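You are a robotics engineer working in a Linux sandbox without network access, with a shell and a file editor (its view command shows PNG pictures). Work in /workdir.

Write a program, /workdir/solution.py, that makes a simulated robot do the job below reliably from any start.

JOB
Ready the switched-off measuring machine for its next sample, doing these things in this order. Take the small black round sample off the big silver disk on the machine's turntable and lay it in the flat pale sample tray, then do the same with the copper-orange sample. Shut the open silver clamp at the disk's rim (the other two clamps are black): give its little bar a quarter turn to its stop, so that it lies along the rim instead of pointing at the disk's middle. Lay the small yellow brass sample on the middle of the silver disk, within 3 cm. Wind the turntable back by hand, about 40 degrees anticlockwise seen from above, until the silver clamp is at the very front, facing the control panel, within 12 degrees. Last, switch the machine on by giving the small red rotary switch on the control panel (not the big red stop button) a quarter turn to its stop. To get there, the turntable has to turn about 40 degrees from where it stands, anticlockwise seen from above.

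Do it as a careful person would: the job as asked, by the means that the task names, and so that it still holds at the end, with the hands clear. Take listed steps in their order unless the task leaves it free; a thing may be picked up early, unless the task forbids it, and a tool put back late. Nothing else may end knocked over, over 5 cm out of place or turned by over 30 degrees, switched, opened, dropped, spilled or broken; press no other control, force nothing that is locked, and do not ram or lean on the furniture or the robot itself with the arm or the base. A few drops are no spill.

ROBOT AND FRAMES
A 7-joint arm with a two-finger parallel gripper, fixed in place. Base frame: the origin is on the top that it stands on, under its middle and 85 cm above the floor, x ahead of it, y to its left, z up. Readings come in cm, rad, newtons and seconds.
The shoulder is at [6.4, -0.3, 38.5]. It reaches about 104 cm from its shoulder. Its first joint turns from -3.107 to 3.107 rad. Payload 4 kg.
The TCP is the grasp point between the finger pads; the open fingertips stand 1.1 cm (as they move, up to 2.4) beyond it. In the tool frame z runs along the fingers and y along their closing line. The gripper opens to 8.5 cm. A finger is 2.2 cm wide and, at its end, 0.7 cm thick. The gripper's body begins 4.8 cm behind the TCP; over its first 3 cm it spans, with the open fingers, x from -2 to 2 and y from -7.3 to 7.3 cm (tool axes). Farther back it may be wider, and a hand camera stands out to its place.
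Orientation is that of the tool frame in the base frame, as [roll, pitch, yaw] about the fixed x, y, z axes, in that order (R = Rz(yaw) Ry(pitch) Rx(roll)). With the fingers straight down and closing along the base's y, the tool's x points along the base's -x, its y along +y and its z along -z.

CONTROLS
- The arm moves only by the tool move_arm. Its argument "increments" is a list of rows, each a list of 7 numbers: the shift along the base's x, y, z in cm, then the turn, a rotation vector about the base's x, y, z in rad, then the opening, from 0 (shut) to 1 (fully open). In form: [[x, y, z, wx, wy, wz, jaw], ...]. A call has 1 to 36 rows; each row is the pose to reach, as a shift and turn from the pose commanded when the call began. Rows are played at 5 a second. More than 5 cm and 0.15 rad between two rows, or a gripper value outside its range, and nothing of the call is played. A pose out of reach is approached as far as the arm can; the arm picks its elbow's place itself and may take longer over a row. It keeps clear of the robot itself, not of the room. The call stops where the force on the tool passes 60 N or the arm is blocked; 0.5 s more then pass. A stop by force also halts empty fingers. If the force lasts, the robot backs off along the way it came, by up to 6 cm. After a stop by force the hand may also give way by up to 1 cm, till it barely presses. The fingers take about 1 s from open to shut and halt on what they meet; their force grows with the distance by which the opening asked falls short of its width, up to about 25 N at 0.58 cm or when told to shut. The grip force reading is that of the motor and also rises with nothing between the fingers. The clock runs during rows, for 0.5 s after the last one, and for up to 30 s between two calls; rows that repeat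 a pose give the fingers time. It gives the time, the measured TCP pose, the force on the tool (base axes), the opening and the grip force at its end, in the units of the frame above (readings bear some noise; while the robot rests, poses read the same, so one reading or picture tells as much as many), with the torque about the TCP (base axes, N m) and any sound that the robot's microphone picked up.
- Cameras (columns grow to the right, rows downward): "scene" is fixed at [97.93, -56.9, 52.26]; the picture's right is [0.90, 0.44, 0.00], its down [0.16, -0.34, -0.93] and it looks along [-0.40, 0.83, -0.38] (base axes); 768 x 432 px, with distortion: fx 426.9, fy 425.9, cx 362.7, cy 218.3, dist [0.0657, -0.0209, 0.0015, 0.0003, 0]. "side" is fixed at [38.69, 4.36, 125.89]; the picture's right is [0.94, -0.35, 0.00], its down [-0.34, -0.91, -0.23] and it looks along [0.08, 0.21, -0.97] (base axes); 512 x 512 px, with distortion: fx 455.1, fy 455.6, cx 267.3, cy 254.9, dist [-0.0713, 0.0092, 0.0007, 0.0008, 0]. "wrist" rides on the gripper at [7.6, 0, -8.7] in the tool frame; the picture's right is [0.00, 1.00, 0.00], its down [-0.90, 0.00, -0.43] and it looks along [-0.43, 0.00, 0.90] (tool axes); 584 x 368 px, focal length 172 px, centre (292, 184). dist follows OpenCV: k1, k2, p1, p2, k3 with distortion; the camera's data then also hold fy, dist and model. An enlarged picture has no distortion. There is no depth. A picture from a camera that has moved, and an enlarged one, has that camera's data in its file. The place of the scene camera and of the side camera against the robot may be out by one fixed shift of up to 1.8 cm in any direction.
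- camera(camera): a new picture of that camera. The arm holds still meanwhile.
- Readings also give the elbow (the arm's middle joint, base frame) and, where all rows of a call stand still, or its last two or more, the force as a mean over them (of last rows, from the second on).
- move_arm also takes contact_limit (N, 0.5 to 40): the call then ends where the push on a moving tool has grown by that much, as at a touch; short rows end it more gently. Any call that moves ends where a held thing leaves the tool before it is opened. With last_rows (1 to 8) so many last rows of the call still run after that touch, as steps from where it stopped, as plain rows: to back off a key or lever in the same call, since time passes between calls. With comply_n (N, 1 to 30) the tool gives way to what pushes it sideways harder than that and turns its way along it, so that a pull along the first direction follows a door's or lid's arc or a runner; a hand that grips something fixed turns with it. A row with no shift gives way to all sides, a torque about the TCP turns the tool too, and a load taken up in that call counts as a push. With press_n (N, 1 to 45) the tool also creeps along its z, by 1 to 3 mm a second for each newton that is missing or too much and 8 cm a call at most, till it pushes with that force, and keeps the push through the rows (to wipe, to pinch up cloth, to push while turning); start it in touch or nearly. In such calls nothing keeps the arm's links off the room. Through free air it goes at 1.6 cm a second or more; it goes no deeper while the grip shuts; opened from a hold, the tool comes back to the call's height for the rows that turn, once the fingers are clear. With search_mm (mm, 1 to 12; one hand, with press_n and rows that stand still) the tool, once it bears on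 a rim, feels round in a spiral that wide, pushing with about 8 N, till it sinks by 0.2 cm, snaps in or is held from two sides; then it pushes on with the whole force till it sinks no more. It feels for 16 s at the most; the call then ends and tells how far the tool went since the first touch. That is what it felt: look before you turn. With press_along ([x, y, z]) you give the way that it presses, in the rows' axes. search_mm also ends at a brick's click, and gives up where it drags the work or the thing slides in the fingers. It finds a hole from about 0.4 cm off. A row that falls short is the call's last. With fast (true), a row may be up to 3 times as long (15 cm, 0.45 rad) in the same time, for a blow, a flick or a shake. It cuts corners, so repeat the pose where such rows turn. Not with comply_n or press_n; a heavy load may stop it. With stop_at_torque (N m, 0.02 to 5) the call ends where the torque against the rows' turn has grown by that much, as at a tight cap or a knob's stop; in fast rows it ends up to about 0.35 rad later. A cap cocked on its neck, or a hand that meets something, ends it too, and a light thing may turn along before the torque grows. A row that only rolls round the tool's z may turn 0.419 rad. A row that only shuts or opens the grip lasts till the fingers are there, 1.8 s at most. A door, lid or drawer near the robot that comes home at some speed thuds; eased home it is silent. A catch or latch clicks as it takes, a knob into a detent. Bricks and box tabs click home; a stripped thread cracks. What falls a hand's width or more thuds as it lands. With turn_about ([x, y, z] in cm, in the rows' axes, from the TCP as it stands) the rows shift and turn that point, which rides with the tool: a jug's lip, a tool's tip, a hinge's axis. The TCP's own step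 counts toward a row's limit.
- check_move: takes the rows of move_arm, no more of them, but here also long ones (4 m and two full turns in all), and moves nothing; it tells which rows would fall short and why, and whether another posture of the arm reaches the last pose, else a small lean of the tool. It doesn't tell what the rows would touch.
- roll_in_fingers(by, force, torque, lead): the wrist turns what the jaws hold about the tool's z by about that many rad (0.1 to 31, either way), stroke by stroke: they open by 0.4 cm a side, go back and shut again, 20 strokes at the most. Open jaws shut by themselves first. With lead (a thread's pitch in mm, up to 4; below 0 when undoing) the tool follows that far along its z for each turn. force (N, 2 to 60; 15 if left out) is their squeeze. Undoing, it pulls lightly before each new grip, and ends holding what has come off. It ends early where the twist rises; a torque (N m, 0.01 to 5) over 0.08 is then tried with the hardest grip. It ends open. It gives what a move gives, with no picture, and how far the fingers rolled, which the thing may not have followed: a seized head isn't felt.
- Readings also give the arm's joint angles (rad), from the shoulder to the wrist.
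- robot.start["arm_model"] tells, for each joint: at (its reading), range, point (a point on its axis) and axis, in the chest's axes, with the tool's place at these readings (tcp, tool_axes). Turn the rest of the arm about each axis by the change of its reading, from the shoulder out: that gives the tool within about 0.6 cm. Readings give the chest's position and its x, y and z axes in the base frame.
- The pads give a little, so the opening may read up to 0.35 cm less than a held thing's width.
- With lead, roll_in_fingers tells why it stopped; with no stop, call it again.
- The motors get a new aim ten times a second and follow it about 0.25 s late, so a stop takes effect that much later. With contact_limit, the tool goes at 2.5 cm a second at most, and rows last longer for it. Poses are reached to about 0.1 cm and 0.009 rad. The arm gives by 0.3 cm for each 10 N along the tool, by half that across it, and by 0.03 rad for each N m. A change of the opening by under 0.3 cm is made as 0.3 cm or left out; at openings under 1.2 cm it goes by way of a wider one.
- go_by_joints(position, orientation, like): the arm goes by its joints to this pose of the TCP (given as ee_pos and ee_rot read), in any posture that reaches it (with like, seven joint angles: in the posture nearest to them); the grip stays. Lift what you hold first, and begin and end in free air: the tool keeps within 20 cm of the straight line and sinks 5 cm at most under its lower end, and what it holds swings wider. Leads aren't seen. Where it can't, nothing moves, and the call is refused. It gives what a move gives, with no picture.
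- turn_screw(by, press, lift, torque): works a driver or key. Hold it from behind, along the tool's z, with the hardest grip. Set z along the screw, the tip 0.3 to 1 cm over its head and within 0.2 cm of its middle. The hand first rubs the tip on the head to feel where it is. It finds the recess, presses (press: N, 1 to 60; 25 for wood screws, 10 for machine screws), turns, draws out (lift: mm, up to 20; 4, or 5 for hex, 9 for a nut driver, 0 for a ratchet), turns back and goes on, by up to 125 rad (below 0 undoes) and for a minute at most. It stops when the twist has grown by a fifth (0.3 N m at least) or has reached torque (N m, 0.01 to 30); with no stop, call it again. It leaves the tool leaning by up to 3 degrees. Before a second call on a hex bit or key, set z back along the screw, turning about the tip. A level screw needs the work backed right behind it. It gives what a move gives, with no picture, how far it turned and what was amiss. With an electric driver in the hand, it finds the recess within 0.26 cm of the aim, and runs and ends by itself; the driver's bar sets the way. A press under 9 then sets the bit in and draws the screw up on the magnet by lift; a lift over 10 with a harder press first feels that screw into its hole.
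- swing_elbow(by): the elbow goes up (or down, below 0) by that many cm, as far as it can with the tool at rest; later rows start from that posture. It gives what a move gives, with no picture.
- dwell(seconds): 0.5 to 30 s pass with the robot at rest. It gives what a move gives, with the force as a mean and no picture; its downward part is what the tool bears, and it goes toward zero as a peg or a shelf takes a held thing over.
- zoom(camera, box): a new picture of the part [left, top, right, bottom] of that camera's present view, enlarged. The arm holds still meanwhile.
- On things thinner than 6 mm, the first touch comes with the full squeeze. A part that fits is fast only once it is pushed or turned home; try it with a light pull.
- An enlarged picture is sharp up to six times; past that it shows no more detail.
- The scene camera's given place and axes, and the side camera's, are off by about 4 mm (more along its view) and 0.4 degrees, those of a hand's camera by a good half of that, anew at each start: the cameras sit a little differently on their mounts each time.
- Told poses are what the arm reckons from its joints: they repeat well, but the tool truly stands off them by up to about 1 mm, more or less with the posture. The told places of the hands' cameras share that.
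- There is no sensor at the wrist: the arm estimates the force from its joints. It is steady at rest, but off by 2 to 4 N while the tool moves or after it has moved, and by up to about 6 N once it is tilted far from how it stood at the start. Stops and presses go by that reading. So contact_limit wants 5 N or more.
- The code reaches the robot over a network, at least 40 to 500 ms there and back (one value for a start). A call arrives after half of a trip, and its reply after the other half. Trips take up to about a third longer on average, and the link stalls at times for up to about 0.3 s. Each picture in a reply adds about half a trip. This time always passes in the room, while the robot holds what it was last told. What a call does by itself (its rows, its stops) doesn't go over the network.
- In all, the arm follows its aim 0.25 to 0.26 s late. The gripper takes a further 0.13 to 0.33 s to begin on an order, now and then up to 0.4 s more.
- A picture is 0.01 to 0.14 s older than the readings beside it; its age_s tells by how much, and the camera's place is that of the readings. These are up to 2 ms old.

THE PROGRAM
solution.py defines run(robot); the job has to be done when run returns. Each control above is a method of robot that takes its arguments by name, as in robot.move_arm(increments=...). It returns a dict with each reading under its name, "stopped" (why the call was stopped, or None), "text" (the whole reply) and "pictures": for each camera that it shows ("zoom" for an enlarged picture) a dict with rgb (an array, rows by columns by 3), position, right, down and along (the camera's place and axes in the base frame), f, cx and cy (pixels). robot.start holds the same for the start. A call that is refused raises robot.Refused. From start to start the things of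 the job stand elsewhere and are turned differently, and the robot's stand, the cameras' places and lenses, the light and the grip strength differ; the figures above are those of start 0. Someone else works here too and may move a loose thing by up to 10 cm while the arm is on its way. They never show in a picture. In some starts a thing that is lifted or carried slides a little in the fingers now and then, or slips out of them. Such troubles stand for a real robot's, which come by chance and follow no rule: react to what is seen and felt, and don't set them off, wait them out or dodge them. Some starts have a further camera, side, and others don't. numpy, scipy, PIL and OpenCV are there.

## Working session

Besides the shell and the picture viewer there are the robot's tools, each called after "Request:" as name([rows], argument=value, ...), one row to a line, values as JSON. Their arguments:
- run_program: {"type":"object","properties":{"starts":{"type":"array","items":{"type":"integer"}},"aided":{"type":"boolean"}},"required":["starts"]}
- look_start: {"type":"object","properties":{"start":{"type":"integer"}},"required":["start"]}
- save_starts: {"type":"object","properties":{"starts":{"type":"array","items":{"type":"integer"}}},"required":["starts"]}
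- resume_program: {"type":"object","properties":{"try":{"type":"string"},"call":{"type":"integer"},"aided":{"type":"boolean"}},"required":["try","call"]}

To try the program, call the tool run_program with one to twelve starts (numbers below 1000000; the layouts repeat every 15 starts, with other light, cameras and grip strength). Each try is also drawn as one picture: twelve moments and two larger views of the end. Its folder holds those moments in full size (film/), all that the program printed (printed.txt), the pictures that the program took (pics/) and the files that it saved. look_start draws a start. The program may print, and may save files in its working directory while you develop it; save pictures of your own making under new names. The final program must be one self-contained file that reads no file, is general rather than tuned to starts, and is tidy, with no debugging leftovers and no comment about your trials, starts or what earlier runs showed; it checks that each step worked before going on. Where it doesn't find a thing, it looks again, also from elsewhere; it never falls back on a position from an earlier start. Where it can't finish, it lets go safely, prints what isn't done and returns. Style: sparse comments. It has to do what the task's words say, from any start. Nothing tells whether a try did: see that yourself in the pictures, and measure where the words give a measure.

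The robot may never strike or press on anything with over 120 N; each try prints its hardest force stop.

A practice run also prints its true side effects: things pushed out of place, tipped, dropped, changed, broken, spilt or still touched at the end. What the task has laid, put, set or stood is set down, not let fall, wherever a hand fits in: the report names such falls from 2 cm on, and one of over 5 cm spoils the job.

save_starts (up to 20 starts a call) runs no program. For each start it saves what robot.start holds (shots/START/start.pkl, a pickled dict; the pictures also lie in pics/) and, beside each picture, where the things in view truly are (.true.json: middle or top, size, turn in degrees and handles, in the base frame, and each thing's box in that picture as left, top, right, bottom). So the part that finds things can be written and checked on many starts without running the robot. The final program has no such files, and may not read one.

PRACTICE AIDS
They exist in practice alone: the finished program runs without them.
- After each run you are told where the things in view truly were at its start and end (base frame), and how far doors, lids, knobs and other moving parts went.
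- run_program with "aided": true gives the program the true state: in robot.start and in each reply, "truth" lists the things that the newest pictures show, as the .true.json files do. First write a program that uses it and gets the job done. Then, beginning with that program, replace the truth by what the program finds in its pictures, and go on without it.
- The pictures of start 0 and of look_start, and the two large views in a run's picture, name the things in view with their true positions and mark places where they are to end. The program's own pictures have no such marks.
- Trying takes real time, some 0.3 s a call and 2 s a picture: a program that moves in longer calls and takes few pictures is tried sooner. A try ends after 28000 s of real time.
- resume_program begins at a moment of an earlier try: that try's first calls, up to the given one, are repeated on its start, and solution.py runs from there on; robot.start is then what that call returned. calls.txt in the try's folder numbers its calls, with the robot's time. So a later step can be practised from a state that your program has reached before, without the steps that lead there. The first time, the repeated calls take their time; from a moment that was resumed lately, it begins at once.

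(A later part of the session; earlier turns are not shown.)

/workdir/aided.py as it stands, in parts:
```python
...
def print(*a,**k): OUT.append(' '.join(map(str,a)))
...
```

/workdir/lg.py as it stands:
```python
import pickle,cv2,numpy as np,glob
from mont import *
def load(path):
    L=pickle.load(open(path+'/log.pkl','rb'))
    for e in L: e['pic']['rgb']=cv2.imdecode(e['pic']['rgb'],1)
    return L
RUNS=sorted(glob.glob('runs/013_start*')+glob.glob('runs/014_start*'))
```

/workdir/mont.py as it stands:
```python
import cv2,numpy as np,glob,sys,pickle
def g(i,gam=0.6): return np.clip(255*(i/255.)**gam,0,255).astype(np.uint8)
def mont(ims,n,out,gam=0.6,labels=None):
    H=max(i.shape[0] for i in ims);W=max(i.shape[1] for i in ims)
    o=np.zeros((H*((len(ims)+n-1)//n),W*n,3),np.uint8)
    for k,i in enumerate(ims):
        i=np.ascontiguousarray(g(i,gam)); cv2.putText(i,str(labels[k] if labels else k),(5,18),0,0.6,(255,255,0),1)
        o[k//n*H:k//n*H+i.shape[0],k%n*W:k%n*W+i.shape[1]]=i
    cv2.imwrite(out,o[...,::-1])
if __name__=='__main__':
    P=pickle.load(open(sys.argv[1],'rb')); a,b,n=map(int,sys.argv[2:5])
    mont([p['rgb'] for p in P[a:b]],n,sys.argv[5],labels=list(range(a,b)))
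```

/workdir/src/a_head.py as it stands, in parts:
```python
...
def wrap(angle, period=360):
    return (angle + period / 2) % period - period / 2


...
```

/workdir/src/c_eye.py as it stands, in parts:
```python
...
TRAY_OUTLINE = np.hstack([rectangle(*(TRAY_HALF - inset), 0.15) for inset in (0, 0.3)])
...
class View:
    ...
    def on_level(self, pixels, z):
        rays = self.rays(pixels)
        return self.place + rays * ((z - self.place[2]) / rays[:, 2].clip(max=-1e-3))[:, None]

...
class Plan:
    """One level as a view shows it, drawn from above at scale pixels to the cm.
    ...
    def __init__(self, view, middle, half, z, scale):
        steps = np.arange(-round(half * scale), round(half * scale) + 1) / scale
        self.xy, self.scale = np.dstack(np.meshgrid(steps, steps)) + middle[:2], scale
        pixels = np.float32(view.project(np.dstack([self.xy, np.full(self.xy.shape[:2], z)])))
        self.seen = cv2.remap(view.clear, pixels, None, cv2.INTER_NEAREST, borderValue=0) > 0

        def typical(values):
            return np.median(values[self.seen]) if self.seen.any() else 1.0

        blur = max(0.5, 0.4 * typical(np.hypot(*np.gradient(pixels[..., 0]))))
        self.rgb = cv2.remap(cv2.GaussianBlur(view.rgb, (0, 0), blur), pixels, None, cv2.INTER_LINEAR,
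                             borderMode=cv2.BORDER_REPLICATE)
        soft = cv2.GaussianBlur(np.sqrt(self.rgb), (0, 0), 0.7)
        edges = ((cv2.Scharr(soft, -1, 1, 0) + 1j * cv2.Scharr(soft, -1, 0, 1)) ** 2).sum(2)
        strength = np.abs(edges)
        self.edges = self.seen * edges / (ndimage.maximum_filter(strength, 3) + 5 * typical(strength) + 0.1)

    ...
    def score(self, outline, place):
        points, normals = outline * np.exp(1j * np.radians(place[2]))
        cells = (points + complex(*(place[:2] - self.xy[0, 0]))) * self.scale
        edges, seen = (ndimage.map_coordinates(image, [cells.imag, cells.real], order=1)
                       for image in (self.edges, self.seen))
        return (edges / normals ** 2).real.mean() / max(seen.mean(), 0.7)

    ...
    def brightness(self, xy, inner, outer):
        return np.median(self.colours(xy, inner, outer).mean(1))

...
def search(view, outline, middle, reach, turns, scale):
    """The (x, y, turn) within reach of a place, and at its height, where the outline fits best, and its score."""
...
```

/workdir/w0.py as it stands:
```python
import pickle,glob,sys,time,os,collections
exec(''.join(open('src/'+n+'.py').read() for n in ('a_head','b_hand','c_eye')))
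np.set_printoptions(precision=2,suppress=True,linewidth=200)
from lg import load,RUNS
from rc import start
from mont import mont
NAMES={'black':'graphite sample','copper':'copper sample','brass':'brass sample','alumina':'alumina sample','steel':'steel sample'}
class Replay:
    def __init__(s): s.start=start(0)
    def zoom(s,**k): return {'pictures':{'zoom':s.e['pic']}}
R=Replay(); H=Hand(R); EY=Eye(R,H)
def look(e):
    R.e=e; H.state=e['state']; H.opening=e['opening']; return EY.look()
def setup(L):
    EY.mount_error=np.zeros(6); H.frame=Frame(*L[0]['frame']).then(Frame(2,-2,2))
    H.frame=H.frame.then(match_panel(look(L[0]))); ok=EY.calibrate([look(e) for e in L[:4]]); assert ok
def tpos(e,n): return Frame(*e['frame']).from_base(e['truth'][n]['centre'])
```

```bash
cd /workdir && cat > w2.py <<'E'
from w0 import *
import w0
from multiprocessing import Pool
cv2.setNumThreads(1)
def mkplan(HP,MX,GR):
    class P(Plan0):
        def __init__(self, view, middle, half, z, scale):
            Plan0.__init__(self,view,middle,half,z,scale)
            soft=cv2.GaussianBlur(np.sqrt(self.rgb),(0,0),.7)
            if HP: soft=soft-cv2.GaussianBlur(soft,(0,0),HP)
            edges = ((cv2.Scharr(soft, -1, 1, 0) + 1j * cv2.Scharr(soft, -1, 0, 1)) ** 2).sum(2); st=np.abs(edges)
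            self.edges=self.seen*edges/(ndimage.maximum_filter(st,MX)+GR*(np.median(st[self.seen]) if self.seen.any() else 1)+.1)
    return P
Plan0=Plan
if not os.path.exists('tmp/tv.pkl'):
    D=[]
    for r in RUNS:
        L=load(r); setup(L)
        for i,e in enumerate(L):
            if e['cam']=='wrist' and e['tag'] in('tray','traycheck','bench0','bench1') and 'sample tray' in e['truth'] and i<12:
                v=look(e); t=tpos(e,'sample tray'); yaw=e['truth']['sample tray']['yaw']-e['frame'][2]
                p=Plan(v,t,13,.9,5); o=TRAY_OUTLINE[0]*np.exp(1j*np.radians(yaw)); vis=ndimage.map_coordinates(p.seen*1.,[(o.imag+13)*5,(o.real+13)*5],order=0).mean()
                D.append((r[-7:],e['tag'],v,t,yaw,vis))
    pickle.dump(D,open('tmp/tv.pkl','wb'))
D=pickle.load(open('tmp/tv.pkl','rb'))
def trial(a):
    w0.Plan=mkplan(*a[:3]); good=[];bad=[]
    for r,tag,v,t,yaw,vis in D:
        if .3<vis<.7: continue
        rough,s0=search(v,TRAY_OUTLINE,[*v.on_level([292,184],0)[0,:2],.9],22,range(0,180,3),a[3])
        m,s1=search(v,TRAY_OUTLINE,[*rough[:2],.9],1.5,rough[2]+np.arange(-2,2.1),10)
        (good if vis>.5 else bad).append((s0,s1,np.linalg.norm(rough[:2]-t[:2]),np.linalg.norm(m[:2]-t[:2]),abs(wrap(m[2]-yaw,180))))
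    good=np.array(good); bad=np.array(bad)
    return '%s good min %s med %s max %s bad max %s'%(a,good.min(0)[:2],np.median(good,0),good.max(0)[2:],bad.max(0)[:2])
with Pool(2) as p:
    for o in p.imap(trial,[(0,3,5,4),(0,7,5,4),(2,5,5,4),(2,7,5,4),(1.3,5,5,4),(1.3,5,10,4),(2,7,5,6),(1.3,5,5,6)]): print(o)
E
time python3 w2.py
```

```text
(0, 3, 5, 4) good min [0.42 0.58] med [0.52 0.74 1.15 0.11 0.22] max [1.49 0.84 0.68] bad max [0.54 0.37]
(0, 7, 5, 4) good min [0.33 0.43] med [0.4  0.5  0.35 0.16 0.21] max [1.34 0.98 0.73] bad max [0.48 0.33]
(2, 5, 5, 4) good min [0.37 0.54] med [0.43 0.64 0.25 0.1  0.21] max [0.46 0.49 0.69] bad max [0.38 0.45]
(2, 7, 5, 4) good min [0.34 0.47] med [0.4  0.55 0.24 0.09 0.21] max [0.46 0.21 0.68] bad max [0.3 0.4]
(1.3, 5, 5, 4) good min [0.37 0.5 ] med [0.42 0.63 0.24 0.09 0.23] max [0.48 0.21 0.68] bad max [0.35 0.45]
(1.3, 5, 10, 4) good min [0.37 0.49] med [0.41 0.62 0.24 0.09 0.21] max [0.48 0.38 0.71] bad max [0.35 0.45]
(2, 7, 5, 6) good min [0.36 0.47] med [0.45 0.55 0.12 0.1  0.17] max [0.49 0.47 0.66] bad max [0.33 0.4 ]
(1.3, 5, 5, 6) good min [0.39 0.49] med [0.49 0.63 0.13 0.09 0.2 ] max [0.44 0.36 0.64] bad max [0.36 0.46]
real	2m9.575s
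user	4m11.403s
sys	0m0.559s
```

```bash
cd /workdir && python3 - <<'E'
s=open('src/c_eye.py').read()
s=s.replace('''        edges = ((cv2.Scharr(soft, -1, 1, 0)''','''        soft -= cv2.GaussianBlur(soft, (0, 0), 2)
        edges = ((cv2.Scharr(soft, -1, 1, 0)''').replace("maximum_filter(strength, 3)","maximum_filter(strength, 7)")
open('src/c_eye.py','w').write(s)
E
cat > w3.py <<'E'
from w0 import *
D=pickle.load(open('tmp/tv.pkl','rb'))
for r,tag,v,t,yaw,vis in D:
    if tag=='traycheck': continue
    rough,s0=search(v,TRAY_OUTLINE,[*v.on_level([292,184],0)[0,:2],.9],22,range(0,180,3),4)
    m,s1=search(v,TRAY_OUTLINE,[*rough[:2],.9],1.,rough[2]+np.arange(-2,2.1),10)
    p=Plan(v,m,13,.9,10); sides=[p.score(o,m) for o in np.split(TRAY_OUTLINE[:,np.angle(TRAY_OUTLINE[0]).argsort()][:,:TRAY_OUTLINE.shape[1]//4*4],4,axis=1)]
    print(r,tag,'vis %.2f s %.2f %.2f err %.2f'%(vis,s0,s1,np.linalg.norm(m[:2]-t[:2])),np.array(sides),m[:2], '%.2f'%(p.brightness(m[:2],0,6)/p.brightness(m[:2],12.3,14)))
E
python3 w3.py
```

```text
_start0 bench0 vis 0.83 s 0.49 0.59 err 0.03 [0.67 0.52 0.5  0.58] [ 35.98 -51.93] 1.42
_start0 bench1 vis 0.98 s 0.43 0.60 err 0.04 [0.59 0.56 0.52 0.64] [ 35.98 -51.93] 1.41
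_start0 tray vis 1.00 s 0.46 0.54 err 0.04 [0.64 0.51 0.48 0.54] [ 35.96 -51.91] 1.38
start13 bench0 vis 0.14 s 0.27 0.36 err 20.53 [0.24 0.01 0.22 0.57] [ 36.56 -38.09] 0.80
start13 bench1 vis 1.00 s 0.39 0.52 err 0.13 [0.54 0.59 0.45 0.48] [ 52.04 -51.38] 1.45
start13 tray vis 0.89 s 0.38 0.58 err 0.20 [0.55 0.63 0.51 0.44] [ 52.1 -51.3] 1.61
start16 bench0 vis 0.45 s 0.32 0.32 err 0.08 [0.21 0.   0.39 0.49] [ 44.24 -54.14] 1.36
start16 bench1 vis 1.00 s 0.41 0.53 err 0.13 [0.54 0.49 0.54 0.53] [ 44.19 -54.13] 1.37
start16 tray vis 1.00 s 0.42 0.55 err 0.13 [0.55 0.52 0.55 0.56] [ 44.21 -54.12] 1.37
start17 bench0 vis 0.58 s 0.38 0.45 err 0.12 [0.28 0.   0.57 0.51] [ 39.78 -49.98] 1.45
start17 bench1 vis 1.00 s 0.39 0.54 err 0.13 [0.58 0.48 0.53 0.53] [ 39.77 -49.98] 1.52
start18 bench0 vis 0.63 s 0.36 0.41 err 0.08 [0.42 0.   0.48 0.43] [ 38.54 -39.64] 1.15
start18 bench1 vis 1.00 s 0.34 0.47 err 0.04 [0.42 0.56 0.46 0.42] [ 38.56 -39.7 ] 1.89
start18 tray vis 0.95 s 0.36 0.53 err 0.05 [0.53 0.57 0.53 0.49] [ 38.58 -39.74] 2.07
start19 bench0 vis 0.22 s 0.30 0.25 err 45.56 [0.11 0.1  0.29 0.35] [  5.73 -39.62] 1.35
start19 bench1 vis 1.00 s 0.39 0.54 err 0.14 [0.54 0.58 0.49 0.53] [ 49.53 -51.77] 1.44
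start19 tray vis 0.89 s 0.40 0.59 err 0.16 [0.58 0.63 0.56 0.46] [ 49.51 -51.76] 1.52
start20 bench0 vis 0.00 s 0.28 0.19 err 49.11 [-0.    0.05  0.2   0.26] [  5.23 -52.03] 0.90
start20 bench1 vis 1.00 s 0.34 0.53 err 0.17 [0.56 0.55 0.47 0.53] [ 54.17 -53.89] 1.43
start20 tray vis 0.88 s 0.38 0.55 err 0.16 [0.54 0.55 0.51 0.44] [ 54.17 -53.91] 1.52
start21 bench0 vis 0.05 s 0.27 0.17 err 48.80 [-0.    0.01  0.23  0.25] [  3.94 -52.  ] 0.90
start21 bench1 vis 1.00 s 0.41 0.55 err 0.12 [0.65 0.46 0.48 0.55] [ 52.45 -56.69] 1.38
start21 tray vis 0.98 s 0.40 0.58 err 0.17 [0.65 0.55 0.55 0.53] [ 52.41 -56.65] 1.45
start22 bench0 vis 1.00 s 0.40 0.51 err 0.08 [0.55 0.46 0.46 0.51] [ 27.73 -59.96] 1.48
start22 bench1 vis 0.72 s 0.37 0.60 err 0.11 [0.66 0.62 0.41 0.28] [ 27.7  -59.97] 1.34
start22 tray vis 1.00 s 0.40 0.48 err 0.09 [0.5  0.41 0.48 0.52] [ 27.71 -59.99] 1.31
start23 bench0 vis 0.41 s 0.29 0.21 err 41.00 [0.04 0.03 0.3  0.36] [  5.81 -39.96] 1.40
start23 bench1 vis 1.00 s 0.41 0.57 err 0.05 [0.57 0.51 0.58 0.59] [ 44.99 -51.96] 1.46
start23 tray vis 1.00 s 0.44 0.56 err 0.08 [0.6  0.49 0.56 0.55] [ 44.92 -52.  ] 1.43
start24 bench0 vis 0.13 s 0.28 0.40 err 19.94 [0.24 0.01 0.24 0.64] [ 36.59 -38.11] 0.89
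start24 bench1 vis 1.00 s 0.42 0.50 err 0.05 [0.54 0.5  0.46 0.46] [ 50.55 -52.3 ] 1.43
start24 tray vis 1.00 s 0.41 0.53 err 0.04 [0.57 0.51 0.51 0.52] [ 50.57 -52.31] 1.49
start25 bench0 vis 0.57 s 0.40 0.44 err 0.12 [0.16 0.09 0.5  0.53] [ 39.59 -40.24] 1.30
start25 bench1 vis 1.00 s 0.41 0.54 err 0.08 [0.54 0.57 0.49 0.55] [ 39.68 -40.22] 1.66
start25 tray vis 1.00 s 0.48 0.60 err 0.10 [0.6  0.61 0.54 0.54] [ 39.64 -40.23] 1.72
start26 bench0 vis 0.61 s 0.39 0.52 err 0.10 [0.21 0.2  0.56 0.61] [ 39.05 -50.22] 1.36
start26 bench1 vis 1.00 s 0.39 0.59 err 0.10 [0.6  0.57 0.53 0.62] [ 39.04 -50.22] 1.43
start26 tray vis 1.00 s 0.44 0.59 err 0.09 [0.6  0.58 0.59 0.56] [ 39.04 -50.24] 1.36
start27 bench0 vis 0.34 s 0.30 0.24 err 47.75 [0.08 0.09 0.28 0.36] [  5.77 -39.89] 1.38
start27 bench1 vis 1.00 s 0.42 0.56 err 0.05 [0.66 0.53 0.47 0.57] [ 48.58 -61.05] 1.45
start27 tray vis 1.00 s 0.42 0.51 err 0.07 [0.57 0.47 0.45 0.51] [ 48.57 -61.06] 1.46
```

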